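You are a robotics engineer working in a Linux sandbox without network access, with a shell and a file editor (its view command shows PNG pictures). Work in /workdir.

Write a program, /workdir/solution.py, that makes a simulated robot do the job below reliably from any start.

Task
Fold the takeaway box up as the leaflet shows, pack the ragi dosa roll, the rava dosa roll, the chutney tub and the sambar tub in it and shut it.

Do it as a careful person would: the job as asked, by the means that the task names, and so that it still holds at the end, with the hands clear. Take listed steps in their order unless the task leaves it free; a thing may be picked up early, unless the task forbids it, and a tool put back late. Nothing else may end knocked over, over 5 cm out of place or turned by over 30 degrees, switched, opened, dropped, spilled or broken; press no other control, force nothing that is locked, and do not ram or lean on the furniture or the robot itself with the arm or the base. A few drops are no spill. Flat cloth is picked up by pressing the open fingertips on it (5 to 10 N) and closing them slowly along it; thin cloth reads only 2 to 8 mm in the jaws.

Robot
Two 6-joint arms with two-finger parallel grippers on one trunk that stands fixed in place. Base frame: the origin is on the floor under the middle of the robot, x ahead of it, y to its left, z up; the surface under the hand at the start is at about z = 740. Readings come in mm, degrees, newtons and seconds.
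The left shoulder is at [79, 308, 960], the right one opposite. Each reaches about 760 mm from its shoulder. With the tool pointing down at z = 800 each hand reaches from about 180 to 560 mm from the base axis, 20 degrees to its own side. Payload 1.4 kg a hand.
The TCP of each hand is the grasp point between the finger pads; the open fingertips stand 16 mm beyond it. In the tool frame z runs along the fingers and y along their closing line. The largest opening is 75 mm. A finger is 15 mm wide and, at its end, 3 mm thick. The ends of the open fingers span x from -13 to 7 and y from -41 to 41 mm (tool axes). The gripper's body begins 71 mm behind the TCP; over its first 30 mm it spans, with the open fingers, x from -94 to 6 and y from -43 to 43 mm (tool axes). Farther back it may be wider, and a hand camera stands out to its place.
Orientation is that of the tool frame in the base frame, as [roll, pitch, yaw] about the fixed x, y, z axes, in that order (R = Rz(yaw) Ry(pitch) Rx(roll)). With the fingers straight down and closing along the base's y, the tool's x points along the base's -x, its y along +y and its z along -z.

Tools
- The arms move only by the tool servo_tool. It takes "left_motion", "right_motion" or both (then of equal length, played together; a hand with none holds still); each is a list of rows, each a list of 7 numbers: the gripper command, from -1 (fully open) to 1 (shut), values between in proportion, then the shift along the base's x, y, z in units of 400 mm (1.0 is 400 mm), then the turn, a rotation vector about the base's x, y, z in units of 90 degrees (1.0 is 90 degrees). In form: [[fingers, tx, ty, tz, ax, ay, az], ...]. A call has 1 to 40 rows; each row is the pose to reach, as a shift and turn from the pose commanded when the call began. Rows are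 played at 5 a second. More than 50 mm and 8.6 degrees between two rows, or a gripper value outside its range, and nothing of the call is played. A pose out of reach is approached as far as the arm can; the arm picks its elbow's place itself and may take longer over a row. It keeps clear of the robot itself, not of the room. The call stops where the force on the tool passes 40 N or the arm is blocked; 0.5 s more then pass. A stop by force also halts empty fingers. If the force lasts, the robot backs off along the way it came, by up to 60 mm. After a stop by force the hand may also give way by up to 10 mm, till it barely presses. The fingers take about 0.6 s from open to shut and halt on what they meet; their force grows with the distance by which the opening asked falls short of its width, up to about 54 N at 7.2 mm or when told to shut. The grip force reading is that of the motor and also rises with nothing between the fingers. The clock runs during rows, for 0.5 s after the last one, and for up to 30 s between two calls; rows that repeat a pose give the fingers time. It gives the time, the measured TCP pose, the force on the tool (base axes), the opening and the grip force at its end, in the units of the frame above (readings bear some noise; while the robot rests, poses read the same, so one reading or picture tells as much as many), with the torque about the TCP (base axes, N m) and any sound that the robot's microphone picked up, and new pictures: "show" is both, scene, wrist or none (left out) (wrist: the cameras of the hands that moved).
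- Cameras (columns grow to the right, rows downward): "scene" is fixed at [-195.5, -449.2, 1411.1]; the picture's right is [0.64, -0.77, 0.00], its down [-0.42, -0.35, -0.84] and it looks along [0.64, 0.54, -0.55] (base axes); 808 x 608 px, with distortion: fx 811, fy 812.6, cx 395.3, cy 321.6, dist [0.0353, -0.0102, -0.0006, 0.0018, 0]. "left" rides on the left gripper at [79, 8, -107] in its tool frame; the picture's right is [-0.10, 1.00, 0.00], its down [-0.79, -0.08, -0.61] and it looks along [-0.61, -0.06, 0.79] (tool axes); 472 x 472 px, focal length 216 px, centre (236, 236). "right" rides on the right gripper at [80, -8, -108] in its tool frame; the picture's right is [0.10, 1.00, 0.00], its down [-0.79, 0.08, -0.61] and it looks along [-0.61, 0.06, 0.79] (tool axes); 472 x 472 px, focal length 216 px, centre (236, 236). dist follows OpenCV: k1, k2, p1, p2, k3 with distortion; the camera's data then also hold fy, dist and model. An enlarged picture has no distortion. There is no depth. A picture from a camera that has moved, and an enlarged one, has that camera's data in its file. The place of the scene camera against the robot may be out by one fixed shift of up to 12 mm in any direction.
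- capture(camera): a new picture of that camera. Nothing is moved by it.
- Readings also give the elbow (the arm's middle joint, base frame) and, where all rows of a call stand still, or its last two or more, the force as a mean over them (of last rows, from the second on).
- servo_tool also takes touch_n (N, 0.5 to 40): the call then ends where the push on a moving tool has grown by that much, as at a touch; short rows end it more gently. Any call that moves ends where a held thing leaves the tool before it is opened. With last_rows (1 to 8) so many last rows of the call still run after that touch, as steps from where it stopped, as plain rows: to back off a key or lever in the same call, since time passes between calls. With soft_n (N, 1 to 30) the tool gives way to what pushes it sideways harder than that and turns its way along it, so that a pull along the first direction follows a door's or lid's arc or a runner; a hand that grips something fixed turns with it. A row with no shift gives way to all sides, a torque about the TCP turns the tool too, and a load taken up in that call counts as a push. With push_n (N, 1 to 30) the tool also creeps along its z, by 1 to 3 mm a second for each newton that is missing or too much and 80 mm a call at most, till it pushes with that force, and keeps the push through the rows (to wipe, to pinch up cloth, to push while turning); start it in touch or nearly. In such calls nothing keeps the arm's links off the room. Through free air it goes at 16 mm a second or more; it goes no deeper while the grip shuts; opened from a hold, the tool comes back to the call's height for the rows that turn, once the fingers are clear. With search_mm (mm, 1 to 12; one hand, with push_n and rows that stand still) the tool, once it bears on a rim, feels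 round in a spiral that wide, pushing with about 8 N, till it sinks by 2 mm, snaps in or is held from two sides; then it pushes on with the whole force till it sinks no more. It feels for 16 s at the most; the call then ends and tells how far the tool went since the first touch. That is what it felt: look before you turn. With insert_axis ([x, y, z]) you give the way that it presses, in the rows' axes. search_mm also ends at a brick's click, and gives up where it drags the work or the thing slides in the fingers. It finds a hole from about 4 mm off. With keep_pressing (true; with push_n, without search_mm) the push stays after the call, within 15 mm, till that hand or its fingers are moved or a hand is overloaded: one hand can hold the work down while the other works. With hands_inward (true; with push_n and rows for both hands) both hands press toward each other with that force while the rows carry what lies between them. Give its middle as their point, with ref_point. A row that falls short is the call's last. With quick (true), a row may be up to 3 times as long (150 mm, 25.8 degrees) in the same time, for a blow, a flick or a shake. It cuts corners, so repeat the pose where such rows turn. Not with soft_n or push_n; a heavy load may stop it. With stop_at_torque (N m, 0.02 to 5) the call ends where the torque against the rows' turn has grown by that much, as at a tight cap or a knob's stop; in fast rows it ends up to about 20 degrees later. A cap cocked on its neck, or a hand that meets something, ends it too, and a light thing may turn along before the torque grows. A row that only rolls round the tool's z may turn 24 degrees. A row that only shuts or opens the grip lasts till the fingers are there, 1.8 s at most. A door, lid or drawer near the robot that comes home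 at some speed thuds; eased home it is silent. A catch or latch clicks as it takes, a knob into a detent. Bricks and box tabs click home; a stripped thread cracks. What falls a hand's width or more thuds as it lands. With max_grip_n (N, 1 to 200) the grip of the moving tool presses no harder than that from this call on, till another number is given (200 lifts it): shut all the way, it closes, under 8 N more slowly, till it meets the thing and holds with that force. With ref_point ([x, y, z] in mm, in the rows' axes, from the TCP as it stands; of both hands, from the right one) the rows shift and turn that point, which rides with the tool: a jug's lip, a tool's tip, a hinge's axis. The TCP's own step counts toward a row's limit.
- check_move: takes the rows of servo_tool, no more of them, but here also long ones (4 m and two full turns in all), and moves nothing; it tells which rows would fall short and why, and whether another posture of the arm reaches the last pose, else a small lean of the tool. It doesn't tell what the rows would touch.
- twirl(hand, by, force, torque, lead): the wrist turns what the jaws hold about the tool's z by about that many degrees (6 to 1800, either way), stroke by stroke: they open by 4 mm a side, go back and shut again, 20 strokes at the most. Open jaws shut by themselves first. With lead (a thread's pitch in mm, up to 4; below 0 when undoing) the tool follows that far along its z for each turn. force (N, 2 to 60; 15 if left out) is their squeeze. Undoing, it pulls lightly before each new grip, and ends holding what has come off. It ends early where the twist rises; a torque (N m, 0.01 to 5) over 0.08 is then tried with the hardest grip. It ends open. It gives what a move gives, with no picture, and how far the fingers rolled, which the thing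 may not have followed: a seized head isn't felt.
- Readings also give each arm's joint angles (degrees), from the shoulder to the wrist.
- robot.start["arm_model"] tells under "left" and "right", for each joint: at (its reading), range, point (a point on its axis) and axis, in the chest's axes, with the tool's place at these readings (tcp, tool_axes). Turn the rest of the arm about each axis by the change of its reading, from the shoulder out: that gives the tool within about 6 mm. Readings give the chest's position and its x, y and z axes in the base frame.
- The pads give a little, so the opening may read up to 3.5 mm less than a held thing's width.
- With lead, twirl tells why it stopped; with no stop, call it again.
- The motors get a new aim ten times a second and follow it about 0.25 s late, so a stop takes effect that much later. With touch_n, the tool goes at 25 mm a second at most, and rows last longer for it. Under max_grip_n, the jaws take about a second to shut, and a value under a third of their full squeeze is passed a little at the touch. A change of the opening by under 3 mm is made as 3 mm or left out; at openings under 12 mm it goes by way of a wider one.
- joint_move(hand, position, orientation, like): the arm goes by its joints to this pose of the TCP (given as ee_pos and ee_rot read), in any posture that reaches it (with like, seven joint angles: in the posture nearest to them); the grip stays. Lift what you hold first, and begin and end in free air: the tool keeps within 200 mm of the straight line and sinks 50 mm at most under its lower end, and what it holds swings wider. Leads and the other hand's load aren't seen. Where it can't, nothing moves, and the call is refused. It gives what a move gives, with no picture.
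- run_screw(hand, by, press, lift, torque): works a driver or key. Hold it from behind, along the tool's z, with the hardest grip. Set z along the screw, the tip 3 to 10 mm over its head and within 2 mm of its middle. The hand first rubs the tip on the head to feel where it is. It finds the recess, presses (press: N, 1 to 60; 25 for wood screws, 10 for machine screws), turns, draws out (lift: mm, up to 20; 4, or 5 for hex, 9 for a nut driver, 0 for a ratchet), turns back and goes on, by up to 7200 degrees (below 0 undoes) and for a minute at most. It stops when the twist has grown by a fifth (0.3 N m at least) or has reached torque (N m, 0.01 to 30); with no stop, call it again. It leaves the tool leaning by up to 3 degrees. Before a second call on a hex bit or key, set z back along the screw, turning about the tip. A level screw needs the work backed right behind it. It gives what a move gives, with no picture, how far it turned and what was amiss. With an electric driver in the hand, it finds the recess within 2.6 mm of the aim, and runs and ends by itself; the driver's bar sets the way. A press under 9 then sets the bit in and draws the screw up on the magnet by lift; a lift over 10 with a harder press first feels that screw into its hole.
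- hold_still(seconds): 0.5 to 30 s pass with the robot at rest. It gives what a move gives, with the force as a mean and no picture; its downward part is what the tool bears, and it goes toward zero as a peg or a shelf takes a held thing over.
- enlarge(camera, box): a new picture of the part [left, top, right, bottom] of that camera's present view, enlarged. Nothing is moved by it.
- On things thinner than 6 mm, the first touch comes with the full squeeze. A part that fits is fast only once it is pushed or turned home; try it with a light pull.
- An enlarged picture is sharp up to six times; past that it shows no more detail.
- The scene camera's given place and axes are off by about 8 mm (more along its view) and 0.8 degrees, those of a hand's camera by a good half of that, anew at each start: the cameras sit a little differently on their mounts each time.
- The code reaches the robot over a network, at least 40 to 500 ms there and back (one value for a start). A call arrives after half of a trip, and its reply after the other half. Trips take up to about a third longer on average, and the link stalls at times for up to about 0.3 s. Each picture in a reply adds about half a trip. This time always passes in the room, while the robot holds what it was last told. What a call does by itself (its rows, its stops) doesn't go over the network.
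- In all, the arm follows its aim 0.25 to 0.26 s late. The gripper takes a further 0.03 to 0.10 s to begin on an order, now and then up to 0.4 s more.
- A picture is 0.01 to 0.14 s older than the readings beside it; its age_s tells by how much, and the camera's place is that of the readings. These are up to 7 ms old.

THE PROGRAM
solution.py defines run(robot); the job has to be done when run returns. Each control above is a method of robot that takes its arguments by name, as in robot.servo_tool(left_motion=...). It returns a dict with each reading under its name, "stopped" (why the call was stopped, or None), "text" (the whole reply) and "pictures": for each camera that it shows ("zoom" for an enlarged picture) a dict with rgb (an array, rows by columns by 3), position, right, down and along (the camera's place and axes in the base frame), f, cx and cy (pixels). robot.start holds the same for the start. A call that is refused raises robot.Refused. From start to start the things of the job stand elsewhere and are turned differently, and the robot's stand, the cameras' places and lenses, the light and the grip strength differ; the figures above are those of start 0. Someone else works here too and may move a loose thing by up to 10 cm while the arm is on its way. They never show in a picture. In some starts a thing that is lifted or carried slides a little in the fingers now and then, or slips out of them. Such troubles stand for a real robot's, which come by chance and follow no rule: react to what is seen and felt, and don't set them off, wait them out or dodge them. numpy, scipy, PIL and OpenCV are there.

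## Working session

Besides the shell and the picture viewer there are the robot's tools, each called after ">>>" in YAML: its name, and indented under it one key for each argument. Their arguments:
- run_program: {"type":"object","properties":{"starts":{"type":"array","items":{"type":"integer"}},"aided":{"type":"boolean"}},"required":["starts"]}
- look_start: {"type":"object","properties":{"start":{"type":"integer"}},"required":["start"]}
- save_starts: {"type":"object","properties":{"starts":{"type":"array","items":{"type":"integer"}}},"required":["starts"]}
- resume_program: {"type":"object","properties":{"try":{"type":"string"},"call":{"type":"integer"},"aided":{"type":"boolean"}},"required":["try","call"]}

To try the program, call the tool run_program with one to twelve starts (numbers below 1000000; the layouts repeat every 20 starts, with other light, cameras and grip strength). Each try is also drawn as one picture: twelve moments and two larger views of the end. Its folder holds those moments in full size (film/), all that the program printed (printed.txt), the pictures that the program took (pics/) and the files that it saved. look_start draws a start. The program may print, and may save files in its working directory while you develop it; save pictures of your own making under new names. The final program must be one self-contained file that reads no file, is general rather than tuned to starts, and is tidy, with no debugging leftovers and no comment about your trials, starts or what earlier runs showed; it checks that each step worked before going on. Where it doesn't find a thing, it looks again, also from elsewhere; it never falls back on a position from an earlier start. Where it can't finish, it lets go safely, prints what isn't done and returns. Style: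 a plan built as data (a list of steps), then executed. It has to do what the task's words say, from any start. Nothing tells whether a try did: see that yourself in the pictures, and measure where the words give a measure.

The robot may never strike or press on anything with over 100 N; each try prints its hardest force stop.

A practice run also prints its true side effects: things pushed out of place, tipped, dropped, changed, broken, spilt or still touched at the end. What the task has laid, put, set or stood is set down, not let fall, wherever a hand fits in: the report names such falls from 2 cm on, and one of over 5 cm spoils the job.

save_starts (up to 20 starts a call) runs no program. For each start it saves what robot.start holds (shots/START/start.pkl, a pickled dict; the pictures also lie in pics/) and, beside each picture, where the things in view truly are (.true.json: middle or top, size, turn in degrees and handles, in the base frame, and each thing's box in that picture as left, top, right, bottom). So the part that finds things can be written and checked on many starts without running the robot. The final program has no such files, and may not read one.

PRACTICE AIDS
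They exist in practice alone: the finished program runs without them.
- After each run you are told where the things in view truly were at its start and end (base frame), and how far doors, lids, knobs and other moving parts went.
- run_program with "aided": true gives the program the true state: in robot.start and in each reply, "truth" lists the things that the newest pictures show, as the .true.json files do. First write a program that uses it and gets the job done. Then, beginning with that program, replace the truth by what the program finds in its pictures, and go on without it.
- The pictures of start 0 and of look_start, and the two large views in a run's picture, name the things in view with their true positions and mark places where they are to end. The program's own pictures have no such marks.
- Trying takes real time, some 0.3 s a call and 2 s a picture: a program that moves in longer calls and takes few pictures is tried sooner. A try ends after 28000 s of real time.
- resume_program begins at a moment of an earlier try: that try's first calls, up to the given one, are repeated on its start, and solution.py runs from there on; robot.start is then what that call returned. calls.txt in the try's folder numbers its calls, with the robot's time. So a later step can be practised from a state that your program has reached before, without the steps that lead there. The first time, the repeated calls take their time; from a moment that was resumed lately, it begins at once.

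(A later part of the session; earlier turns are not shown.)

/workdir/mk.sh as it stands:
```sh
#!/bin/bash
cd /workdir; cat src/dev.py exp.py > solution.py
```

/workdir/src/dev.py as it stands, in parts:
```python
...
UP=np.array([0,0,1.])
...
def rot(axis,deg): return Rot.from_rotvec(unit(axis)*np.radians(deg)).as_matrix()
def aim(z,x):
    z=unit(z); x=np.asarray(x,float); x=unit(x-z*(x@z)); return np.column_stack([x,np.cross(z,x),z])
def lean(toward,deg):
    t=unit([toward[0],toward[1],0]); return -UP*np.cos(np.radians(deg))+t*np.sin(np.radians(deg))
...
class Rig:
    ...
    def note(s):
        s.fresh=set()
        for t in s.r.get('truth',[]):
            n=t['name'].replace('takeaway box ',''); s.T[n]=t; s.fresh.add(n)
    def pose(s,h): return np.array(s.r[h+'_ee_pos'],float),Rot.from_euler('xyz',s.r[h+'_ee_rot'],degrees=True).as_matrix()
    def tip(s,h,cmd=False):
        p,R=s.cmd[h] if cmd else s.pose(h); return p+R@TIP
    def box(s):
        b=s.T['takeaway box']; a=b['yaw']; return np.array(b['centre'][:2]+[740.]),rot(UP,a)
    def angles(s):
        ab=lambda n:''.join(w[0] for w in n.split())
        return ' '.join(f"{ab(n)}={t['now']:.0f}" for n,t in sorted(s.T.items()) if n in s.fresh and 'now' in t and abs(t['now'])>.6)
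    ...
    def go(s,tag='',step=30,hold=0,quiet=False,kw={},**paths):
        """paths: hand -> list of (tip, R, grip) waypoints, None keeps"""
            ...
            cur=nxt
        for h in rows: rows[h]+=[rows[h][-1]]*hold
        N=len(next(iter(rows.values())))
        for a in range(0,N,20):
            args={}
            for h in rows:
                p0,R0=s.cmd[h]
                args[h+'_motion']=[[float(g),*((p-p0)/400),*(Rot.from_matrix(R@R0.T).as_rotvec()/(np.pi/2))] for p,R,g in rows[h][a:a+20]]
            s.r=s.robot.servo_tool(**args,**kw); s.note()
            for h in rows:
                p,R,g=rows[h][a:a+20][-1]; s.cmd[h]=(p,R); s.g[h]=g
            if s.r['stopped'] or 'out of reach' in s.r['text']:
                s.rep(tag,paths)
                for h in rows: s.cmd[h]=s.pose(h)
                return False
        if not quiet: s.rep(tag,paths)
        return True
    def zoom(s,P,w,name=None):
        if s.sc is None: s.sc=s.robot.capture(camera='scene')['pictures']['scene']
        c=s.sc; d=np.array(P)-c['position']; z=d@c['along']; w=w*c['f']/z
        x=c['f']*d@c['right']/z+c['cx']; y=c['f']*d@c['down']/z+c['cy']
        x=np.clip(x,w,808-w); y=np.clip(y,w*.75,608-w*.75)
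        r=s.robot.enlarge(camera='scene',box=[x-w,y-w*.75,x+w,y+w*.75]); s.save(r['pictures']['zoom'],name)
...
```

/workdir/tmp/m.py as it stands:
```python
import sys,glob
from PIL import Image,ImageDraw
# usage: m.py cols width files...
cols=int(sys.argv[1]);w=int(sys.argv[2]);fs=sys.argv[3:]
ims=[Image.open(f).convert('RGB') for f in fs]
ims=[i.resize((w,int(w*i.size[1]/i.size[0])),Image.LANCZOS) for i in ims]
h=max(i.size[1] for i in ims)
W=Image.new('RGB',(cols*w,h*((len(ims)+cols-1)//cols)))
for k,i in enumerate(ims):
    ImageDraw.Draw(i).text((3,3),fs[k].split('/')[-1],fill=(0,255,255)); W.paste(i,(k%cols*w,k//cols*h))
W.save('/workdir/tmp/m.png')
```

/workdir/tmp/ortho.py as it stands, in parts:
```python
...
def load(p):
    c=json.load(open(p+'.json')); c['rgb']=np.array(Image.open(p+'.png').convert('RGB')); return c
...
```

>>> run_program:
  starts: [13]
  aided: true

```text
start 13: the program ran to its end; ended at 81 s after 32 calls; force stops 0; side effects: dosa box is still touched; picture: runs/009_start13/film.png
truly, at the start (base frame, mm): takeaway box middle [446.0, 59.0, 741.0], turned 149.0 degrees; ragi dosa roll middle [572.0, -518.0, 756.0], turned -151.0 degrees; takeaway box inside top [445.0, 57.0, 743.0], turned 149.0 degrees; rava dosa roll middle [518.0, -545.0, 756.0], turned -154.0 degrees; chutney tub middle [396.0, 349.0, 754.0], turned 160.0 degrees; sambar tub middle [618.0, 324.0, 754.0], turned -48.0 degrees; takeaway box right side middle [345.0, 119.0, 741.0], turned to 0.0 degrees (shut 90.0, open 0.0); takeaway box right back ear middle [282.0, 14.0, 741.0], turned to 0.0 degrees (shut 90.0, open 0.0); takeaway box right front ear middle [407.0, 224.0, 741.0], turned to -0.0 degrees (shut 90.0, open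 0.0); takeaway box back wall middle [383.0, -47.0, 741.0], turned to -0.0 degrees (shut 90.0, open 0.0); takeaway box front wall middle [509.0, 165.0, 741.0], turned to -0.0 degrees (shut 90.0, open 0.0); takeaway box wall top middle [524.0, 191.0, 741.0], turned to -0.0 degrees (shut 90.0, open 0.0); takeaway box right lid wing middle [229.0, -97.0, 741.0], turned to 0.0 degrees (shut 90.0, open 0.0); takeaway box inner wall middle [539.0, 216.0, 741.0], turned to -0.0 degrees (shut 90.0, open 0.0); takeaway box left side middle [548.0, -1.0, 741.0], turned to 0.0 degrees (shut 90.0, open 0.0); takeaway box lid middle [323.0, -149.0, 741.0], turned to 0.0 degrees (shut 90.0, open 0.0)
truly, at the end (base frame, mm): takeaway box middle [447.0, 62.0, 741.0], turned 149.0 degrees; ragi dosa roll middle [572.0, -518.0, 756.0], turned -151.0 degrees; takeaway box inside top [446.0, 60.0, 743.0], turned 149.0 degrees; rava dosa roll middle [518.0, -545.0, 756.0], turned -154.0 degrees; chutney tub middle [396.0, 349.0, 754.0], turned 160.0 degrees; sambar tub middle [618.0, 324.0, 754.0], turned -48.0 degrees; takeaway box right front ear middle [396.0, 207.0, 770.0], turned to 78.2 degrees (shut 90.0, open 0.0); takeaway box back wall middle [384.0, -45.0, 741.0], turned to 0.1 degrees (shut 90.0, open 0.0); takeaway box left side middle [549.0, 1.0, 742.0], turned to 0.1 degrees (shut 90.0, open 0.0); takeaway box front wall middle [510.0, 168.0, 741.0], turned to -0.0 degrees (shut 90.0, open 0.0); takeaway box wall top middle [525.0, 193.0, 742.0], turned to -0.0 degrees (shut 90.0, open 0.0); takeaway box inner wall middle [540.0, 219.0, 742.0], turned to -0.0 degrees (shut 90.0, open 0.0); takeaway box left back ear middle [486.0, -104.0, 742.0], turned to 0.1 degrees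 (shut 90.0, open 0.0); takeaway box right side middle [345.0, 122.0, 741.0], turned to 0.0 degrees (shut 90.0, open 0.0); takeaway box right back ear middle [283.0, 16.0, 742.0], turned to 0.1 degrees (shut 90.0, open 0.0); takeaway box left front ear middle [611.0, 107.0, 742.0], turned to -0.0 degrees (shut 90.0, open 0.0)
truly, parts that move: takeaway box right side turns from 90 (shut) to 0 (open) degrees: 0 at the start, 0 to 0.5 on the way, 0 at the end; takeaway box right back ear turns from 90 (shut) to 0 (open) degrees: 0 at the start, 0 to 0.1 on the way, 0.1 at the end; takeaway box right front ear turns from 90 (shut) to 0 (open) degrees: -0 at the start, -0 to 149 on the way, 78.2 at the end; takeaway box back wall turns from 90 (shut) to 0 (open) degrees: -0 at the start, -0 to 0.1 on the way, 0.1 at the end; takeaway box front wall turns from 90 (shut) to 0 (open) degrees: -0 at the start, -0 to -0 on the way, -0 at the end; takeaway box wall top turns from 90 (shut) to 0 (open) degrees: -0 at the start, -0 to -0 on the way, -0 at the end; takeaway box right lid wing turns from 90 (shut) to 0 (open) degrees: 0 at the start, 0 to 0 on the way, 0 at the end; takeaway box inner wall turns from 90 (shut) to 0 (open) degrees: -0 at the start, -0 to -0 on the way, -0 at the end
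down t=7 r:[444.6  24.  739.7] e[-3.1  1.1 15.7] F[-2. -8. 24.] w0 box[446  59 741],149,0 
  in m-57.3,-0.8 F-5,-1 rfe=1 [0. 0.]
  15 m-56.0,11.8 F-5,-1 rfe=13 [0. 0.]
  30 m-52.4,23.5 F-3,1 rfe=25 [0. 0.]
  40 m-48.7,30.1 F-4,0 rfe=32 [0. 0.]
  50 m-44.1,36.3 F-5,2 rfe=40 [0. 0.]
  60 m-38.5,42.0 F-6,3 rfe=48 [0. 0.]
  70 m-32.3,46.6 F-6,4 rfe=56 [0. 0.]
  off m-36.7,59.2 F1,-1 rfe=26 [0. 1.]
  wait m-36.5,61.0 F-1,-0 rfe=26 [0. 1.]
  push75 m-13.9,41.7 F-1,-1 rfe=75 [1. 1.]
  back m-45.1,13.4 F0,3 rfe=36 [1. 1.]
  push90 m-2.7,42.7 F-2,-0 rfe=86 [1. 1.]
  back m-42.2,10.3 F2,2 rfe=45 [1. 1.]
  push110 m11.5,41.0 F-2,-1 rfe=107 [1. 1.]
  back m-41.1,10.3 F0,0 rfe=54 [1. 2.]
  push130 m24.5,33.1 F-1,1 rfe=129 [1. 2.]
  back m-40.9,10.7 F0,1 rfe=67 [1. 2.]
  push150 m35.1,24.2 F-1,2 rfe=149 [1. 2.]
  back m-39.7,10.8 F0,1 rfe=78 [1. 2.]
```

```bash
cd /workdir
cat > exp.py <<'E'
cs=lambda a:(np.cos(np.radians(a)),np.sin(np.radians(a)))
def run(robot):
    g=Rig(robot); o,B=g.box(); W=lambda u,v,z:o+B@np.array([u,v,z],float); U,V=B[:,0],B[:,1]
    Rr=aim(lean([.5,.8],25),[-1,0,0])
    g.go('pre',left=[(W(160,-120,80),aim(lean(-U,5),-V),1)],right=[(W(-20,30,80),Rr,1)],quiet=True)
    g.go('down',step=15,right=[(W(-20,30,-16),)],hold=2)
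    o,B=g.box(); U,V=B[:,0],B[:,1]
    H,N=W(125,-93.2,0),V
    P=lambda r,a,z=0:H-N*r*cs(a)[0]+UP*(r*cs(a)[1]+z)+off
    R=aim(lean(N,8),U); off=R[:,1]*np.sign(R[:,1]@N)*37.5; gr=-1
    g.go('',left=[(P(68,0,25),R,gr)],quiet=True)
    g.go('touch',step=10,left=[(P(68,0,-4),)],hold=1,quiet=True)
    z0=g.tip('left')[2]-P(0,0)[2]
    def st(tag,*w,step=6):
        g.go('',step=step,left=[(x,) for x in w],quiet=True,hold=2); t=g.tip('left')-P(0,0); F=np.array(g.r['left_wrist_force']); e=g.tip('left')-g.tip('left',1)
        print(f"  {tag} m{t@N:.1f},{t[2]:.1f} e{e@N:.1f},{e[2]:.1f} F{F@N:.0f},{F[2]:.0f} {g.angles()} {(g.box()[0]-o)[:2]} {g.T['takeaway box']['tilt']}")
    st('in',P(68,0,z0+.5),P(47,0,z0+.5))
    st('up',*[P(47,a,z0+2) for a in (15,30,40,50)])
    st('off',P(70,45))
    # closed blade under the ear's root, then under the side wall
    R=aim(lean(-U,45),-V); off=np.zeros(3)
    g.go('',left=[(W(165,-170,60),),(W(165,-135,30),R,1),(W(155,-135,3),),(W(125,-135,3),)],quiet=True)
    H,N=W(91.6,-115,0),-U
    st('under',W(125,-125,3)); g.zoom(W(130,-110,10),60)
    for v,z in ((-118,5),(-112,8),(-106,11),(-100,14),(-90,16),(-70,16),(-50,16)): st(f'{v},{z}',W(125,v,z))
    g.zoom(W(130,-70,10),80)
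    H=W(91.6,-50,0)
    for a in (40,60,75): st(a,P(40,a))
    g.go('',left=[(P(42,80),aim(lean(-U,15),-V))],quiet=True)
    for a in (95,120,150,165,178): st(a,P(42,a-10,2),P(42,a,2))
    g.zoom(W(60,-50,10),120)
    st('back',*[P(42,a,2) for a in range(170,40,-10)],step=12)
    g.zoom(W(60,-50,10),150)
E
./mk.sh
```

```text
(no output)
```

>>> run_program:
  starts: [13]
  aided: true

```text
start 13: the program ran to its end; ended at 55 s after 31 calls; force stops 0; side effects: dosa box is still touched; picture: runs/010_start13/film.png
truly, at the start (base frame, mm): takeaway box middle [446.0, 59.0, 741.0], turned 149.0 degrees; ragi dosa roll middle [572.0, -518.0, 756.0], turned -151.0 degrees; takeaway box inside top [445.0, 57.0, 743.0], turned 149.0 degrees; rava dosa roll middle [518.0, -545.0, 756.0], turned -154.0 degrees; chutney tub middle [396.0, 349.0, 754.0], turned 160.0 degrees; sambar tub middle [618.0, 324.0, 754.0], turned -48.0 degrees; takeaway box right side middle [345.0, 119.0, 741.0], turned to 0.0 degrees (shut 90.0, open 0.0); takeaway box right back ear middle [282.0, 14.0, 741.0], turned to 0.0 degrees (shut 90.0, open 0.0); takeaway box right front ear middle [407.0, 224.0, 741.0], turned to -0.0 degrees (shut 90.0, open 0.0); takeaway box back wall middle [383.0, -47.0, 741.0], turned to -0.0 degrees (shut 90.0, open 0.0); takeaway box front wall middle [509.0, 165.0, 741.0], turned to -0.0 degrees (shut 90.0, open 0.0); takeaway box wall top middle [524.0, 191.0, 741.0], turned to -0.0 degrees (shut 90.0, open 0.0); takeaway box right lid wing middle [229.0, -97.0, 741.0], turned to 0.0 degrees (shut 90.0, open 0.0); takeaway box inner wall middle [539.0, 216.0, 741.0], turned to -0.0 degrees (shut 90.0, open 0.0);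 takeaway box left side middle [548.0, -1.0, 741.0], turned to 0.0 degrees (shut 90.0, open 0.0); takeaway box lid middle [323.0, -149.0, 741.0], turned to 0.0 degrees (shut 90.0, open 0.0)
truly, at the end (base frame, mm): takeaway box middle [452.0, 68.0, 741.0], turned 149.0 degrees; ragi dosa roll middle [572.0, -518.0, 756.0], turned -151.0 degrees; takeaway box inside top [451.0, 67.0, 743.0], turned 149.0 degrees; rava dosa roll middle [518.0, -545.0, 756.0], turned -154.0 degrees; chutney tub middle [396.0, 349.0, 754.0], turned 160.0 degrees; sambar tub middle [618.0, 324.0, 754.0], turned -48.0 degrees; takeaway box right side middle [350.0, 129.0, 741.0], turned to 0.0 degrees (shut 90.0, open 0.0); takeaway box back wall middle [388.0, -38.0, 741.0], turned to 0.1 degrees (shut 90.0, open 0.0); takeaway box right front ear middle [413.0, 233.0, 748.0], turned to 12.4 degrees (shut 90.0, open 0.0); takeaway box left side middle [553.0, 7.0, 742.0], turned to 0.1 degrees (shut 90.0, open 0.0); takeaway box left back ear middle [490.0, -98.0, 742.0], turned to 0.1 degrees (shut 90.0, open 0.0); takeaway box front wall middle [515.0, 174.0, 742.0], turned to 0.1 degrees (shut 90.0, open 0.0); takeaway box right back ear middle [287.0, 24.0, 742.0], turned to 0.2 degrees (shut 90.0, open 0.0); takeaway box wall top middle [530.0, 199.0, 742.0], turned to -0.0 degrees (shut 90.0, open 0.0); takeaway box left front ear middle [616.0, 113.0, 742.0], turned to -0.0 degrees (shut 90.0, open 0.0); takeaway box inner wall middle [545.0, 225.0, 742.0], turned to -0.0 degrees (shut 90.0, open 0.0)
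truly, parts that move: takeaway box right side turns from 90 (shut) to 0 (open) degrees: 0 at the start, 0 to 0.2 on the way, 0 at the end; takeaway box right back ear turns from 90 (shut) to 0 (open) degrees: 0 at the start, 0 to 0.2 on the way, 0.2 at the end; takeaway box right front ear turns from 90 (shut) to 0 (open) degrees: -0 at the start, -0 to 40.3 on the way, 12.4 at the end; takeaway box back wall turns from 90 (shut) to 0 (open) degrees: -0 at the start, -0 to 0.1 on the way, 0.1 at the end; takeaway box front wall turns from 90 (shut) to 0 (open) degrees: -0 at the start, -0 to 0.2 on the way, 0.1 at the end; takeaway box wall top turns from 90 (shut) to 0 (open) degrees: -0 at the start, -0 to -0 on the way, -0 at the end; takeaway box right lid wing turns from 90 (shut) to 0 (open) degrees: 0 at the start, 0 to 0 on the way, 0 at the end; takeaway box inner wall turns from 90 (shut) to 0 (open) degrees: -0 at the start, -0 to -0 on the way, -0 at the end
down t=7 r:[448.3  29.7 739.8] e[ 0.6  6.7 15.8] F[-4. -7. 21.] w0 box[450  65 741],149,0 
  in m-57.4,-1.0 e-10.4,-0.6 F-4,-1  [0. 1.] 0
  up m-43.6,36.3 e-13.4,-0.7 F-5,1 rfe=40 [0. 1.] 0
  off m-50.3,48.6 e-0.8,-0.9 F0,-2 rfe=16 [0. 1.] 0
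  under m-33.1,3.5 e0.3,0.5 F1,2 rfe=12 [1. 2.] 0
  -118,5 m-33.7,4.5 e-0.3,-0.5 F-0,1 rfe=12 [1. 2.] 0
  -112,8 m-32.7,8.3 e0.7,0.3 F1,-3 rfe=12 [1. 2.] 0
  -106,11 m-33.1,11.3 e0.3,0.3 F0,-1 rfe=12 [1. 2.] 0
  -100,14 m-33.4,14.6 e-0.0,0.6 F-1,-3 rfe=12 [1. 2.] 0
  -90,16 m-33.5,16.1 e-0.1,0.1 F1,-2 rfe=12 [1. 2.] 0
  -70,16 m-33.1,16.1 e0.3,0.1 F-1,1 rfe=12 [1. 2.] 0
  -50,16 m-32.5,15.7 e0.9,-0.3 F-1,1 rfe=12 [1. 2.] 0
  40 m-30.5,25.8 e0.1,0.1 F1,-3 rfe=12 [1. 2.] 0
  60 m-19.8,35.0 e0.2,0.3 F-1,-2 rfe=12 [1. 2.] 0
  75 m-10.7,38.7 e-0.3,0.0 F-0,-3 rfe=12 [1. 2.] 0
  95 m3.8,44.5 e0.2,0.7 F-2,2 rfe=12 [1. 3.] 0
  120 m21.2,39.4 e0.2,1.1 F-2,1 rfe=12 [1. 3.] 0
  150 m35.0,22.2 e-1.4,-0.8 F-2,1 rfe=12 [2. 3.] 0
  165 m40.4,13.2 e-0.2,0.4 F-2,1 rfe=12 [2. 3.] 0
  178 m41.8,4.3 e-0.2,0.9 F-2,1 rfe=12 [2. 3.] 0
  back m-26.6,33.7 e0.4,-0.5 F1,-1 rfe=12 [2. 3.] 0
```

```bash
cd /workdir; python3 - <<'E'
s=open('exp.py').read()
a=s.index("    st('up'"); b=s.index("    H=W(91.6,-50,0)")
s=s[:a]+'''    st('up',*[P(47,a,z0+2) for a in (15,30,40,50,60,70)])
    st('off',P(70,60))
    off=np.zeros(3); R=aim(-UP,U)
    g.go('',left=[(W(128,-115,70),R,-1),(W(128,-110,12),),(W(128,-93,12),)],quiet=True)
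    g.go('grip',left=[(None,None,1)],hold=3)
    H,N=W(91.6,-93,0),-U; t0=g.tip('left',1)
    for a in (2,4,7,10,15,20,30,40):
        Q=rot(np.cross(U,UP),a); g.go('',left=[(H+Q@(t0-H),Q@R)],quiet=True); st(a,None)
    g.go('',left=[(None,None,-.3)],hold=2); 
    g.go('',left=[(g.tip('left',1)-g.cmd['left'][1][:,2]*70,)])
    R=aim(lean(-U,45),-V)
    g.go('',left=[(W(175,-40,70),R,1),(W(165,-40,4),),(W(135,-40,4),)],quiet=True)
'''+s[b:]
s=s.replace("W(91.6,-50,0)","W(91.6,-40,0)")
open('exp.py','w').write(s)
E
./mk.sh
```

```text
(no output)
```

>>> run_program:
  starts: [13]
  aided: true

```text
start 13: the program ran to its end; ended at 64 s after 40 calls; force stops 1, the hardest at 40 N; side effects: dosa box is still touched; picture: runs/011_start13/film.png
truly, at the start (base frame, mm): takeaway box middle [446.0, 59.0, 741.0], turned 149.0 degrees; ragi dosa roll middle [572.0, -518.0, 756.0], turned -151.0 degrees; takeaway box inside top [445.0, 57.0, 743.0], turned 149.0 degrees; rava dosa roll middle [518.0, -545.0, 756.0], turned -154.0 degrees; chutney tub middle [396.0, 349.0, 754.0], turned 160.0 degrees; sambar tub middle [618.0, 324.0, 754.0], turned -48.0 degrees; takeaway box right side middle [345.0, 119.0, 741.0], turned to 0.0 degrees (shut 90.0, open 0.0); takeaway box right back ear middle [282.0, 14.0, 741.0], turned to 0.0 degrees (shut 90.0, open 0.0); takeaway box right front ear middle [407.0, 224.0, 741.0], turned to -0.0 degrees (shut 90.0, open 0.0); takeaway box back wall middle [383.0, -47.0, 741.0], turned to -0.0 degrees (shut 90.0, open 0.0); takeaway box front wall middle [509.0, 165.0, 741.0], turned to -0.0 degrees (shut 90.0, open 0.0); takeaway box wall top middle [524.0, 191.0, 741.0], turned to -0.0 degrees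 (shut 90.0, open 0.0); takeaway box right lid wing middle [229.0, -97.0, 741.0], turned to 0.0 degrees (shut 90.0, open 0.0); takeaway box inner wall middle [539.0, 216.0, 741.0], turned to -0.0 degrees (shut 90.0, open 0.0); takeaway box left side middle [548.0, -1.0, 741.0], turned to 0.0 degrees (shut 90.0, open 0.0); takeaway box lid middle [323.0, -149.0, 741.0], turned to 0.0 degrees (shut 90.0, open 0.0)
truly, at the end (base frame, mm): takeaway box middle [448.0, 62.0, 741.0], turned 154.0 degrees; ragi dosa roll middle [572.0, -518.0, 756.0], turned -151.0 degrees; takeaway box inside top [447.0, 60.0, 743.0], turned 154.0 degrees; rava dosa roll middle [518.0, -545.0, 756.0], turned -154.0 degrees; chutney tub middle [396.0, 349.0, 754.0], turned 160.0 degrees; sambar tub middle [618.0, 324.0, 754.0], turned -48.0 degrees; takeaway box right side middle [342.0, 114.0, 741.0], turned to 0.0 degrees (shut 90.0, open 0.0); takeaway box right front ear middle [396.0, 223.0, 751.0], turned to 18.7 degrees (shut 90.0, open 0.0); takeaway box back wall middle [393.0, -49.0, 741.0], turned to 0.0 degrees (shut 90.0, open 0.0); takeaway box left side middle [554.0, 9.0, 742.0], turned to 0.3 degrees (shut 90.0, open 0.0); takeaway box left back ear middle [499.0, -100.0, 742.0], turned to 0.3 degrees (shut 90.0, open 0.0); takeaway box front wall middle [503.0, 172.0, 742.0], turned to 0.4 degrees (shut 90.0, open 0.0); takeaway box right back ear middle [288.0, 5.0, 742.0], turned to 0.4 degrees (shut 90.0, open 0.0); takeaway box wall top middle [516.0, 199.0, 742.0], turned to -0.1 degrees (shut 90.0, open 0.0); takeaway box inner wall middle [529.0, 225.0, 742.0], turned to -0.0 degrees (shut 90.0, open 0.0); takeaway box left front ear middle [608.0, 119.0, 742.0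], turned to 0.3 degrees (shut 90.0, open 0.0)
truly, parts that move: takeaway box right side turns from 90 (shut) to 0 (open) degrees: 0 at the start, 0 to 0.2 on the way, 0 at the end; takeaway box right back ear turns from 90 (shut) to 0 (open) degrees: 0 at the start, 0 to 0.4 on the way, 0.4 at the end; takeaway box right front ear turns from 90 (shut) to 0 (open) degrees: -0 at the start, -0 to 54.2 on the way, 18.7 at the end; takeaway box back wall turns from 90 (shut) to 0 (open) degrees: -0 at the start, -0 to 0.1 on the way, 0 at the end; takeaway box front wall turns from 90 (shut) to 0 (open) degrees: -0 at the start, -0 to 0.4 on the way, 0.4 at the end; takeaway box wall top turns from 90 (shut) to 0 (open) degrees: -0 at the start, -0.1 to -0 on the way, -0.1 at the end; takeaway box right lid wing turns from 90 (shut) to 0 (open) degrees: 0 at the start, 0 to 0 on the way, 0 at the end; takeaway box inner wall turns from 90 (shut) to 0 (open) degrees: -0 at the start, -0 to -0 on the way, -0 at the end
down t=7 r:[448.6  30.  739.9] e[ 0.9  7.  15.9] F[-4. -7. 21.] w0 box[450  65 741],149,0 
  in m-57.5,-0.8 e-10.5,-0.6 F-5,-1 rfe=1 [1. 1.] 0
  up m-33.7,45.2 e-17.7,-0.2 F-5,4 rfe=54 [1. 1.] 0
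  off m-36.4,59.6 e-1.4,-1.0 F0,-2 rfe=25 [1. 1.] 0
grip t=22 l:[402.6 242.3 756.7] e[14.5 31.6  4.7] F[-2.  2.  1.] w0 box[448  61 741],154,0 rfe=16 STOP stopped in row 1 (right hand): the force on the tool passed its limit at 40 N (the readings are from after the stop); the commanded pose is now the measured one
  2 m-38.5,18.2 e1.2,0.1 F-2,0 rfe=18 [-2. -4.] 0
  4 m-38.0,19.4 e1.1,-0.0 F-3,2 rfe=19 [-2. -4.] 0
  7 m-37.0,21.1 e1.0,-0.4 F-3,2 rfe=19 [-2. -4.] 0
  10 m-35.6,23.3 e1.2,-0.1 F-4,2 rfe=19 [-2. -4.] 0
  15 m-33.9,26.8 e0.7,0.3 F-3,1 rfe=19 [-2. -3.] 0
  20 m-32.2,29.1 e-0.0,-0.4 F-3,1 rfe=19 [-2. -3.] 0
  30 m-28.3,33.2 e-1.8,-1.4 F-3,2 rfe=19 [-2. -3.] 0
 t=37 l:[410.5 232.  773.2] e[-9.4  0.1 -5.5] F[-4.  1.  2.] w0 box[448  62 741],154,0 rfe=19 | left hand out of reach, approached as far as the arm can: row 1 (row 1: joint 4 at its end (1 is at the shoulder); short by 5.0 mm and 5.0 degrees)
  40 m-28.3,33.1 e0.0,-0.1 F-3,1 rfe=19 [-2. -3.] 0
 t=39 l:[410.7 232.1 772.4] e[ 0.2  0.  -0.8] F[-4.  1.  1.] w49 box[448  62 741],154,0 rfe=19
 t=40 l:[410.6 232.5 773.4] e[-28.8  16.3 -61.5] F[ 0.  0. -1.] w49 box[448  62 741],154,0 rfe=19 | left hand out of reach, approached as far as the arm can: row 1 (row 1: joint 4 at its end (1 is at the shoulder); short by 22.0 mm and 0.0 degrees)
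  40 m-31.6,27.4 e-1.0,1.7 F-0,-2 rfe=19 [-2. -3.] 0
  60 m-20.2,35.7 e-0.2,1.0 F-0,-2 rfe=19 [-2. -3.] 0
  75 m-10.8,39.4 e-0.4,0.7 F0,-1 rfe=19 [-2. -3.] 0
  95 m3.5,45.8 e-0.2,1.9 F-3,0 rfe=19 [-2. -3.] 0
  120 m20.9,40.3 e-0.1,1.9 F-3,0 rfe=19 [-2. -3.] 0
  150 m35.4,24.3 e-1.0,1.3 F-2,1 rfe=19 [-2. -3.] 0
  165 m40.3,14.1 e-0.3,1.3 F-2,1 rfe=19 [-2. -3.] 0
  178 m41.5,5.0 e-0.5,1.5 F0,1 rfe=19 [-2. -3.] 0
  back m-27.8,34.3 e-0.8,0.2 F3,-2 rfe=19 [-2. -3.] 0
```

```bash
cd /workdir; python3 tmp/m.py 3 500 runs/008_start13/v0[135]*.png
```

```text
(no output)
```

View /workdir/tmp/m.png

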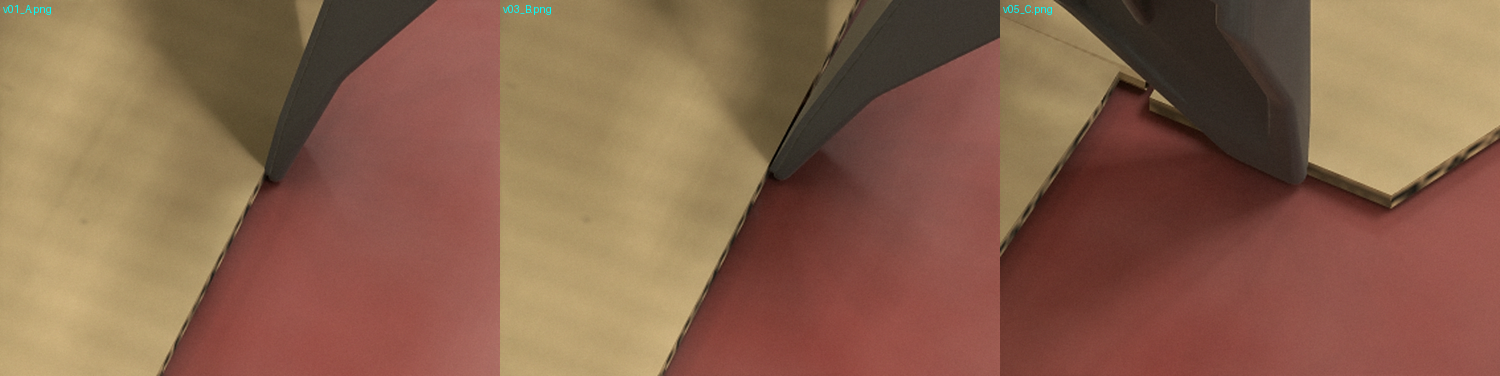

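```bash
cd /workdir; cat > src/kin.py <<'E'
import numpy as np
from scipy.spatial.transform import Rotation as Rot
UP=np.array([0,0,1.])
def unit(v):
    v=np.asarray(v,float); return v/np.linalg.norm(v)
def rot(axis,deg): return Rot.from_rotvec(unit(axis)*np.radians(deg)).as_matrix()
UPPER,FORE,WRIST,BEND=264.0,252.2,73.9,np.radians(13.8)
HAND=np.array([44.0,0,182.4])
FOOT={'left':np.array([60,300,960.]),'right':np.array([60,-300,960.])}
def ik(hand,tip,R):
    W=tip-R@HAND; d=W-FOOT[hand]; az=np.arctan2(d[1],d[0])
    er=np.array([np.cos(az),np.sin(az),0]); en=np.array([-er[1],er[0],0])
    z=R[:,2]; pz=unit(z-en*(z@en)); q=d-WRIST*pz-20*er; D=np.hypot(q@er,q[2])
    a=np.arctan2(q[2],q@er)+np.arccos(np.clip((UPPER**2+D*D-FORE**2)/(2*UPPER*D),-1,1))
    fa=np.arctan2(q[2]-UPPER*np.sin(a),q@er-UPPER*np.cos(a)); x0=np.cross(en,pz)
    pitch=(fa-np.arctan2(pz[2],pz@er)-BEND+np.pi)%(2*np.pi)-np.pi
    return np.array([az,np.pi/2-a,a-fa+BEND,pitch,np.arcsin(z@en),np.arctan2(np.cross(x0,R[:,0])@z,x0@R[:,0])]),D
def fk(hand,q):
    er=np.array([np.cos(q[0]),np.sin(q[0]),0]); en=np.array([-er[1],er[0],0]); way=lambda a:er*np.cos(a)+UP*np.sin(a)
    a=np.pi/2-q[1]; fa=a-q[2]+BEND; pz=way(fa-q[3]-BEND)
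    S=FOOT[hand]+20*er; E=S+UPPER*way(a); P=E+FORE*way(fa); W=P+WRIST*pz
    z=pz*np.cos(q[4])+en*np.sin(q[4]); x0=np.cross(en,pz); x=x0*np.cos(q[5])+np.cross(z,x0)*np.sin(q[5])
    R=np.column_stack([x,np.cross(z,x),z])
    return W+R@HAND,R,np.array([FOOT[hand],S,E,P,W,W]),np.array([UP,en,en,en,-x0,z])
def torques(hand,q,at,F,T=np.zeros(3)):
    _,_,pts,ax=fk(hand,q); return np.einsum('ij,ij->i',ax,np.cross(at-pts,F)/1000+T)
E
python3 - <<'E'
s=open('/workdir/src/dev.py').read()
s=s.replace("s.r=s.robot.servo_tool(**args,**kw); s.note()","s.r=s.robot.servo_tool(**args,**kw); s.note()")
s=s.replace("            if s.r['stopped'] or 'out","            s.log.append((tag,dict(s.cmd),{k:v for k,v in s.r.items() if k not in ('pictures','text')})); pickle.dump(s.log,open('log.pkl','wb'))\n            if s.r['stopped'] or 'out")
s=s.replace("s.n=0;","s.n=0; s.log=[];")
open('/workdir/src/dev.py','w').write(s)
E
cat > mk.sh <<'E'
#!/bin/bash
cd /workdir; cat src/kin.py src/dev.py exp.py > solution.py
E
cat > exp.py <<'E'
def run(robot):
    g=Rig(robot); rng=np.random.default_rng(0)
    for P,R in [([400,330,0],aim(-UP,[-1,0,0])),([450,-20,0],aim(lean([1,-1],30),[0,1,0]))]:
        P=np.array(P)+[-60 if P[1]>300 else 0,-110 if P[1]>300 else 0,740.]
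        g.go('',left=[(P+UP*50,R,1)],quiet=True)
        for i in range(8): g.go('free',left=[(P+UP*50+rng.normal(0,6,3),)],quiet=True,hold=2)
        g.go('',left=[(P-UP*10,)],quiet=True,step=15)
        for i in range(16):
            g.go('c',left=[(P-UP*10+rng.normal(0,[6,6,1.5]),Rot.from_rotvec(rng.normal(0,.05,3)).as_matrix()@R)],quiet=True,hold=2)
        g.go('',left=[(P+UP*60,)],quiet=True)
E
./mk.sh
```

```text
(no output)
```

>>> run_program:
  starts: [17]

```text
start 17: the program ran to its end; ended at 91 s after 54 calls; force stops 14, the hardest at 50 N; side effects: none; picture: runs/012_start17/film.png
truly, at the start (base frame, mm): takeaway box middle [338.0, -127.0, 741.0], turned 20.0 degrees; ragi dosa roll middle [330.0, -481.0, 756.0], turned -19.0 degrees; takeaway box inside top [337.0, -126.0, 743.0], turned 20.0 degrees; rava dosa roll middle [386.0, -502.0, 756.0], turned -22.0 degrees; chutney tub middle [357.0, 353.0, 754.0], turned 21.0 degrees; sambar tub middle [540.0, 306.0, 754.0], turned 11.0 degrees; steel dosa platter middle [358.0, -492.0, 744.0], turned -21.0 degrees; takeaway box lid flap middle [219.0, 207.0, 741.0], turned to 0.0 degrees (shut 90.0, open 0.0); takeaway box left front ear middle [267.0, -282.0, 741.0], turned to -0.0 degrees (shut 90.0, open 0.0); takeaway box right lid wing middle [357.0, 139.0, 741.0], turned to 0.0 degrees (shut 90.0, open 0.0); takeaway box inner wall middle [399.0, -299.0, 741.0], turned to -0.0 degrees (shut 90.0, open 0.0); takeaway box wall top middle [389.0, -272.0, 741.0], turned to -0.0 degrees (shut 90.0, open 0.0); takeaway box lid middle [257.0, 100.0, 741.0], turned to 0.0 degrees (shut 90.0, open 0.0); takeaway box front wall middle [379.0, -244.0, 741.0],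 turned to -0.0 degrees (shut 90.0, open 0.0); takeaway box left lid wing middle [154.0, 67.0, 741.0], turned to 0.0 degrees (shut 90.0, open 0.0)
truly, at the end (base frame, mm): takeaway box middle [338.0, -127.0, 741.0], turned 20.0 degrees; ragi dosa roll middle [330.0, -481.0, 756.0], turned -19.0 degrees; takeaway box inside top [337.0, -126.0, 743.0], turned 20.0 degrees; rava dosa roll middle [386.0, -502.0, 756.0], turned -22.0 degrees; chutney tub middle [357.0, 353.0, 754.0], turned 21.0 degrees; sambar tub middle [540.0, 306.0, 754.0], turned 11.0 degrees; takeaway box right back ear middle [408.0, 28.0, 741.0], turned to 0.0 degrees (shut 90.0, open 0.0); takeaway box right side middle [449.0, -88.0, 741.0], turned to 0.0 degrees (shut 90.0, open 0.0); takeaway box back wall middle [296.0, -11.0, 741.0], turned to -0.0 degrees (shut 90.0, open 0.0); takeaway box right lid wing middle [357.0, 139.0, 741.0], turned to 0.0 degrees (shut 90.0, open 0.0); takeaway box right front ear middle [490.0, -203.0, 741.0], turned to -0.0 degrees (shut 90.0, open 0.0); takeaway box lid middle [257.0, 100.0, 741.0], turned to 0.0 degrees (shut 90.0, open 0.0); steel dosa platter middle [358.0, -492.0, 744.0], turned -21.0 degrees; leaflet middle [701.0, -38.0, 873.0], turned -86.0 degrees; takeaway box front wall middle [379.0, -244.0, 741.0], turned to -0.0 degrees (shut 90.0, open 0.0); takeaway box left back ear middle [185.0, -51.0, 741.0], turned to 0.0 degrees (shut 90.0, open 0.0)
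truly, parts that move: takeaway box lid flap turns from 90 (shut) to 0 (open) degrees: 0 at the start, 0 to 0 on the way, 0 at the end; takeaway box left front ear turns from 90 (shut) to 0 (open) degrees: -0 at the start, -0 to -0 on the way, -0 at the end; takeaway box right lid wing turns from 90 (shut) to 0 (open) degrees: 0 at the start, 0 to 0 on the way, 0 at the end; takeaway box inner wall turns from 90 (shut) to 0 (open) degrees: -0 at the start, -0 to -0 on the way, -0 at the end; takeaway box wall top turns from 90 (shut) to 0 (open) degrees: -0 at the start, -0 to -0 on the way, -0 at the end; takeaway box lid turns from 90 (shut) to 0 (open) degrees: 0 at the start, 0 to 0 on the way, 0 at the end; takeaway box front wall turns from 90 (shut) to 0 (open) degrees: -0 at the start, -0 to -0 on the way, -0 at the end; takeaway box left lid wing turns from 90 (shut) to 0 (open) degrees: 0 at the start, 0 to 0 on the way, 0 at the end
[ 2.3  2.3 21.9] F[-3. -2.  9.] w0 STOP stopped in row 3 (left hand): the force on the tool passed its limit at 45 N (the readings are from after the stop); the commanded pose is now the measured one
c t=69 l:[451.  -16.8 751.6] e[-0.8  3.8 23.4] F[-0. -1.  8.] w0 STOP stopped in row 3 (left hand): the force on the tool passed its limit at 45 N (the readings are from after the stop); the commanded pose is now the measured one
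c t=74 l:[451.  -16.2 748.5] e[-2.7  4.7 20.7] F[-9.  4. 16.] w0 STOP stopped in row 3 (left hand): the force on the tool passed its limit at 48 N (the readings are from after the stop); the commanded pose is now the measured one
c t=75 l:[450.9 -16.  749.3] e[ 2.1 10.3 18.4] F[-7.  4. 10.] w0 STOP stopped in row 3 (left hand): the force on the tool passed its limit at 48 N (the readings are from after the stop); the commanded pose is now the measured one
c t=77 l:[452.2 -13.5 750.8] e[ 5.  -1.8 20.3] F[-6.  4. 10.] w0 STOP stopped in row 3 (left hand): the force on the tool passed its limit at 48 N (the readings are from after the stop); the commanded pose is now the measured one
c t=78 l:[451.9 -11.6 749.3] e[-4.6  8.7 19.7] F[-2. -2.  9.] w0 STOP stopped in row 2 (left hand): the force on the tool passed its limit at 48 N (the readings are from after the stop); the commanded pose is now the measured one
c t=80 l:[452.7  -7.6 749.9] e[ 5.6  8.8 20.9] F[-5.  2. 11.] w0 STOP stopped in row 3 (left hand): the force on the tool passed its limit at 50 N (the readings are from after the stop); the commanded pose is now the measured one
c t=81 l:[453.6  -6.7 749.9] e[-1.3 16.1 19.7] F[-1. -3.  8.] w0 STOP stopped in row 3 (left hand): the force on the tool passed its limit at 45 N (the readings are from after the stop); the commanded pose is now the measured one
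c t=82 l:[453.5  -4.5 749.1] e[ 2.7  1.6 20.2] F[-7.  3. 10.] w0 STOP stopped in row 3 (left hand): the force on the tool passed its limit at 46 N (the readings are from after the stop); the commanded pose is now the measured one
c t=87 l:[454.   -1.5 747.2] e[ 6.8 24.5 18.3] F[-8.  4. 14.] w0 STOP stopped in row 3 (left hand): the force on the tool passed its limit at 46 N (the readings are from after the stop); the commanded pose is now the measured one
c t=89 l:[454.    1.9 749.2] e[11.6 29.  21.9] F[-2.  0.  9.] w0 STOP stopped in row 3 (left hand): the force on the tool passed its limit at 48 N (the readings are from after the stop); the commanded pose is now the measured one
```

```bash
cd /workdir; cat > tmp/fit.py <<'E'
import sys,pickle; sys.path.insert(0,'src')
from kin import *
np.set_printoptions(precision=2,suppress=True,linewidth=200)
L=pickle.load(open(sys.argv[1],'rb')); D=[];T=[];tags=[]
for tag,cmd,r in L:
    if r['stopped']: continue
    h='left'; R=Rot.from_euler('xyz',r[h+'_ee_rot'],degrees=True).as_matrix(); p=np.array(r[h+'_ee_pos'])
    q,_=ik(h,p+R[:,2]*16,R); qc,_=ik(h,cmd[h][0]+cmd[h][1][:,2]*16,cmd[h][1])
    assert np.abs(fk(h,q)[0]-p-R[:,2]*16).max()<.01
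    t=torques(h,q,p,np.array(r[h+'_wrist_force']),np.array(r[h+'_ft_torque']))
    D.append(q-qc);T.append(t);tags.append(tag)
    if len(D)%2: print(tag,np.degrees(q-qc),t,r[h+'_wrist_force'])
D=np.array(D);T=np.array(T)
for j in range(6):
    k=np.polyfit(D[:,j],T[:,j],1); print(j,k,np.std(np.polyval(k,D[:,j])-T[:,j]),np.std(T[:,j]))
E
python3 tmp/fit.py runs/012_start17/log.pkl
```

```text
 [ 0.07 -0.37  0.72 -0.42 -0.29  0.07] [ 0.06 -0.22 -1.76 -1.39 -0.   -0.09] [5.2, -1.4, -2.3]
free [ 0.19 -0.38  0.45 -0.34 -0.24  0.29] [0.23 0.19 0.67 0.48 0.16 0.14] [-1.5, 1.5, 0.4]
free [ 0.14  0.15  0.03 -0.14 -0.22  0.24] [ 0.19 -0.36 -0.91 -0.53  0.1   0.01] [2.4, 0.0, 0.1]
free [ 0.06 -0.43  0.39 -0.42 -0.19  0.07] [0.2  0.38 0.99 0.57 0.08 0.03] [-2.3, 1.3, -0.1]
free [-0.03 -0.16 -0.02 -0.17 -0.22  0.08] [-0.02  0.12  0.6   0.41 -0.04 -0.  ] [-1.8, 0.4, 0.4]
c [ 0.03 -1.19 -0.24  0.68  0.36  0.35] [ 0.51 -6.78 -4.1   0.28  0.15  0.07] [3.2, 0.9, 22.9]
c [-0.01 -0.85  0.01  2.1  -1.31  0.11] [-0.13 -3.99 -1.79  0.83 -0.33 -0.02] [0.5, -0.5, 14.4]
c [ 0.14 -1.02 -0.57  0.72 -0.45 -0.1 ] [ 0.25 -7.02 -4.6   0.1   0.   -0.01] [3.7, -0.3, 24.6]
c [ 0.03 -0.8  -0.07  2.39 -2.12 -0.37] [ 0.06 -4.56 -1.87  0.98 -0.41 -0.08] [-0.4, 0.4, 17.5]
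c [-0.09 -0.77 -0.66  1.55 -2.34 -1.12] [-0.12 -6.69 -4.31  0.08 -0.51 -0.15] [3.3, -1.4, 22.4]
c [ 0.02 -1.23 -0.17  1.01 -1.98 -0.56] [ 0.16 -7.01 -4.    0.46 -0.39 -0.14] [2.2, -0.2, 24.3]
c [-0.01 -1.18 -0.12  1.53  1.71 -0.14] [ 1.66 -6.09 -3.62  0.33  0.58  0.08] [3.2, 4.7, 21.6]
c [-0.1  -0.7  -0.06  1.81  0.6   0.78] [ 0.33 -3.62 -1.42  0.9   0.12  0.09] [0.0, 1.2, 13.6]
 [-0.02 -0.04  0.03  0.25 -0.13 -0.34] [ 0.32  0.38  2.03  1.38  0.19 -0.22] [-5.0, 4.8, 1.4]
free [ 0.16  0.43 -0.6   0.69 -0.59  0.29] [-0.17  0.01 -0.54 -0.38 -0.1   0.05] [1.4, -1.6, -0.7]
free [ 0.14  0.12 -0.5   0.42 -0.59  0.24] [-0.16 -0.41  0.44  0.43 -0.01 -0.04] [-2.3, 1.6, 1.7]
free [ 0.    0.56 -0.51  0.32 -0.18 -0.18] [-0.23  0.93  0.66  0.22 -0.14 -0.06] [-0.5, -0.2, -1.9]
free [-0.05  0.15 -0.51  0.39 -0.21 -0.14] [-0.36  0.3   1.08  0.73 -0.1  -0.14] [-3.2, 1.6, 0.5]
c [-0.53 -1.66 -0.17  3.53 -0.22 -0.67] [ -2.71 -12.63  -3.51   0.96  -0.05  -0.14] [-14.9, 4.9, 33.8]
c [-0.05 -1.02 -1.07  3.43  3.9   1.06] [ -1.91 -11.92  -4.01   0.63   0.95   0.07] [-11.0, 3.3, 31.1]
0 [172.34  -0.06] 0.5899247210320525 0.718858783158417
1 [333.44  -0.57] 1.9543889277724409 4.114397543476675
2 [117.35  -1.27] 1.8508073365790179 2.0543978127208233
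3 [13.29  0.07] 0.5594964522528174 0.6317298054656226
4 [14.8   0.08] 0.1084024817508856 0.36236520906632286
5 [ 8.66 -0.01] 0.06923381477570198 0.09597481611500758
```

```bash
cd /workdir; cat >> src/kin.py <<'E'
STIFF=np.array([280,300,280,17,15,10.])
def pressing(hand,tip,R,F,at=None):
    q,_=ik(hand,tip,R); return fk(hand,q+torques(hand,q,tip if at is None else at,np.asarray(F,float))/STIFF)[:2]
E
cat > exp.py <<'E'
cs=lambda a:(np.cos(np.radians(a)),np.sin(np.radians(a)))
def run(robot):
    g=Rig(robot); o,B=g.box(); W=lambda u,v,z:o+B@np.array([u,v,z],float); U,V=B[:,0],B[:,1]
    Rr=aim(lean([.5,.8],25),[-1,0,0])
    g.go('pre',left=[(W(160,-20,80),aim(lean(-U,5),-V),1)],right=[(W(-30,20,80),Rr,1)],quiet=True)
    g.go('',step=15,right=[(W(-30,20,4),)],quiet=True)
    g.go('down',step=5,right=[pressing('right',W(-30,20,2),Rr,-25*UP)],hold=2)
    for name,ln,Fn in [('A',8,8),('B',8,12),('C',20,10)]:
        o,B=g.box(); U,V=B[:,0],B[:,1]
        H,N=W(91.6,0,0),-U
        R=aim(lean(N,ln),-V); off=R[:,1]*np.sign(R[:,1]@N)*37.5
        C=lambda r,a,z=0:H-N*r*cs(a)[0]+UP*(r*cs(a)[1]+z)
        g.go('',left=[(g.tip('left')+UP*30,),(C(60,0,25)+off,R,-1)],quiet=True)
        g.go('touch',step=10,left=[(C(60,0,-4)+off,)],hold=1,quiet=True)
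        z0=g.tip('left')[2]-off[2]-740
        print(name,'z0',z0)
        def st(tag,*w):
            g.go('',step=8,left=[pressing('left',c+off,R,F,c) for c,F in w],quiet=True); t=g.tip('left')-off-H; F=np.array(g.r['left_wrist_force'])
            print(f"  {tag} m{t@N:.1f},{t[2]:.1f} lean{np.degrees(np.arcsin(g.pose('left')[1][:,2]@N)):.0f} F{F@N:.0f},{F[2]:.0f} {g.angles()} {(g.box()[0]-o)[:2]}")
        st('in',(C(60,0,z0+.7),0*N),(C(53,0,z0+.7),N*2),(C(53,0,z0+.7),N*Fn))
        for a in (8,16,25,35,45):
            st(a,(C(53,a,z0+.7),Fn*(N*cs(a)[0]-UP*cs(a)[1])+2*(N*cs(a)[1]+UP*cs(a)[0])))
            if g.T['right side']['now']<a/2: break
        g.zoom(H,60,name)
        g.go('',left=[(C(70,45)+off,R)],quiet=True); print('   rest',g.angles())
        if g.T['right side']['now']>8: break
    R=aim(lean(-U,40),-V); off=-N*3
    g.go('',left=[(W(175,-20,70),R,1),(W(165,-20,4),),(W(135,-20,4),)],quiet=True); H=W(91.6,-20,0)
    for a in (40,60,75): st(a,(C(40,a),0*N))
    R=aim(lean(-U,15),-V)
    for a in (95,120,150,165,178): st(a,(C(42,a-10,2),0*N),(C(42,a,2),0*N))
    g.zoom(W(60,-20,10),120)
    st('back',*[(C(42,a,2),0*N) for a in range(170,40,-20)])
    g.zoom(W(60,-20,10),150)
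E
./mk.sh
```

```text
(no output)
```

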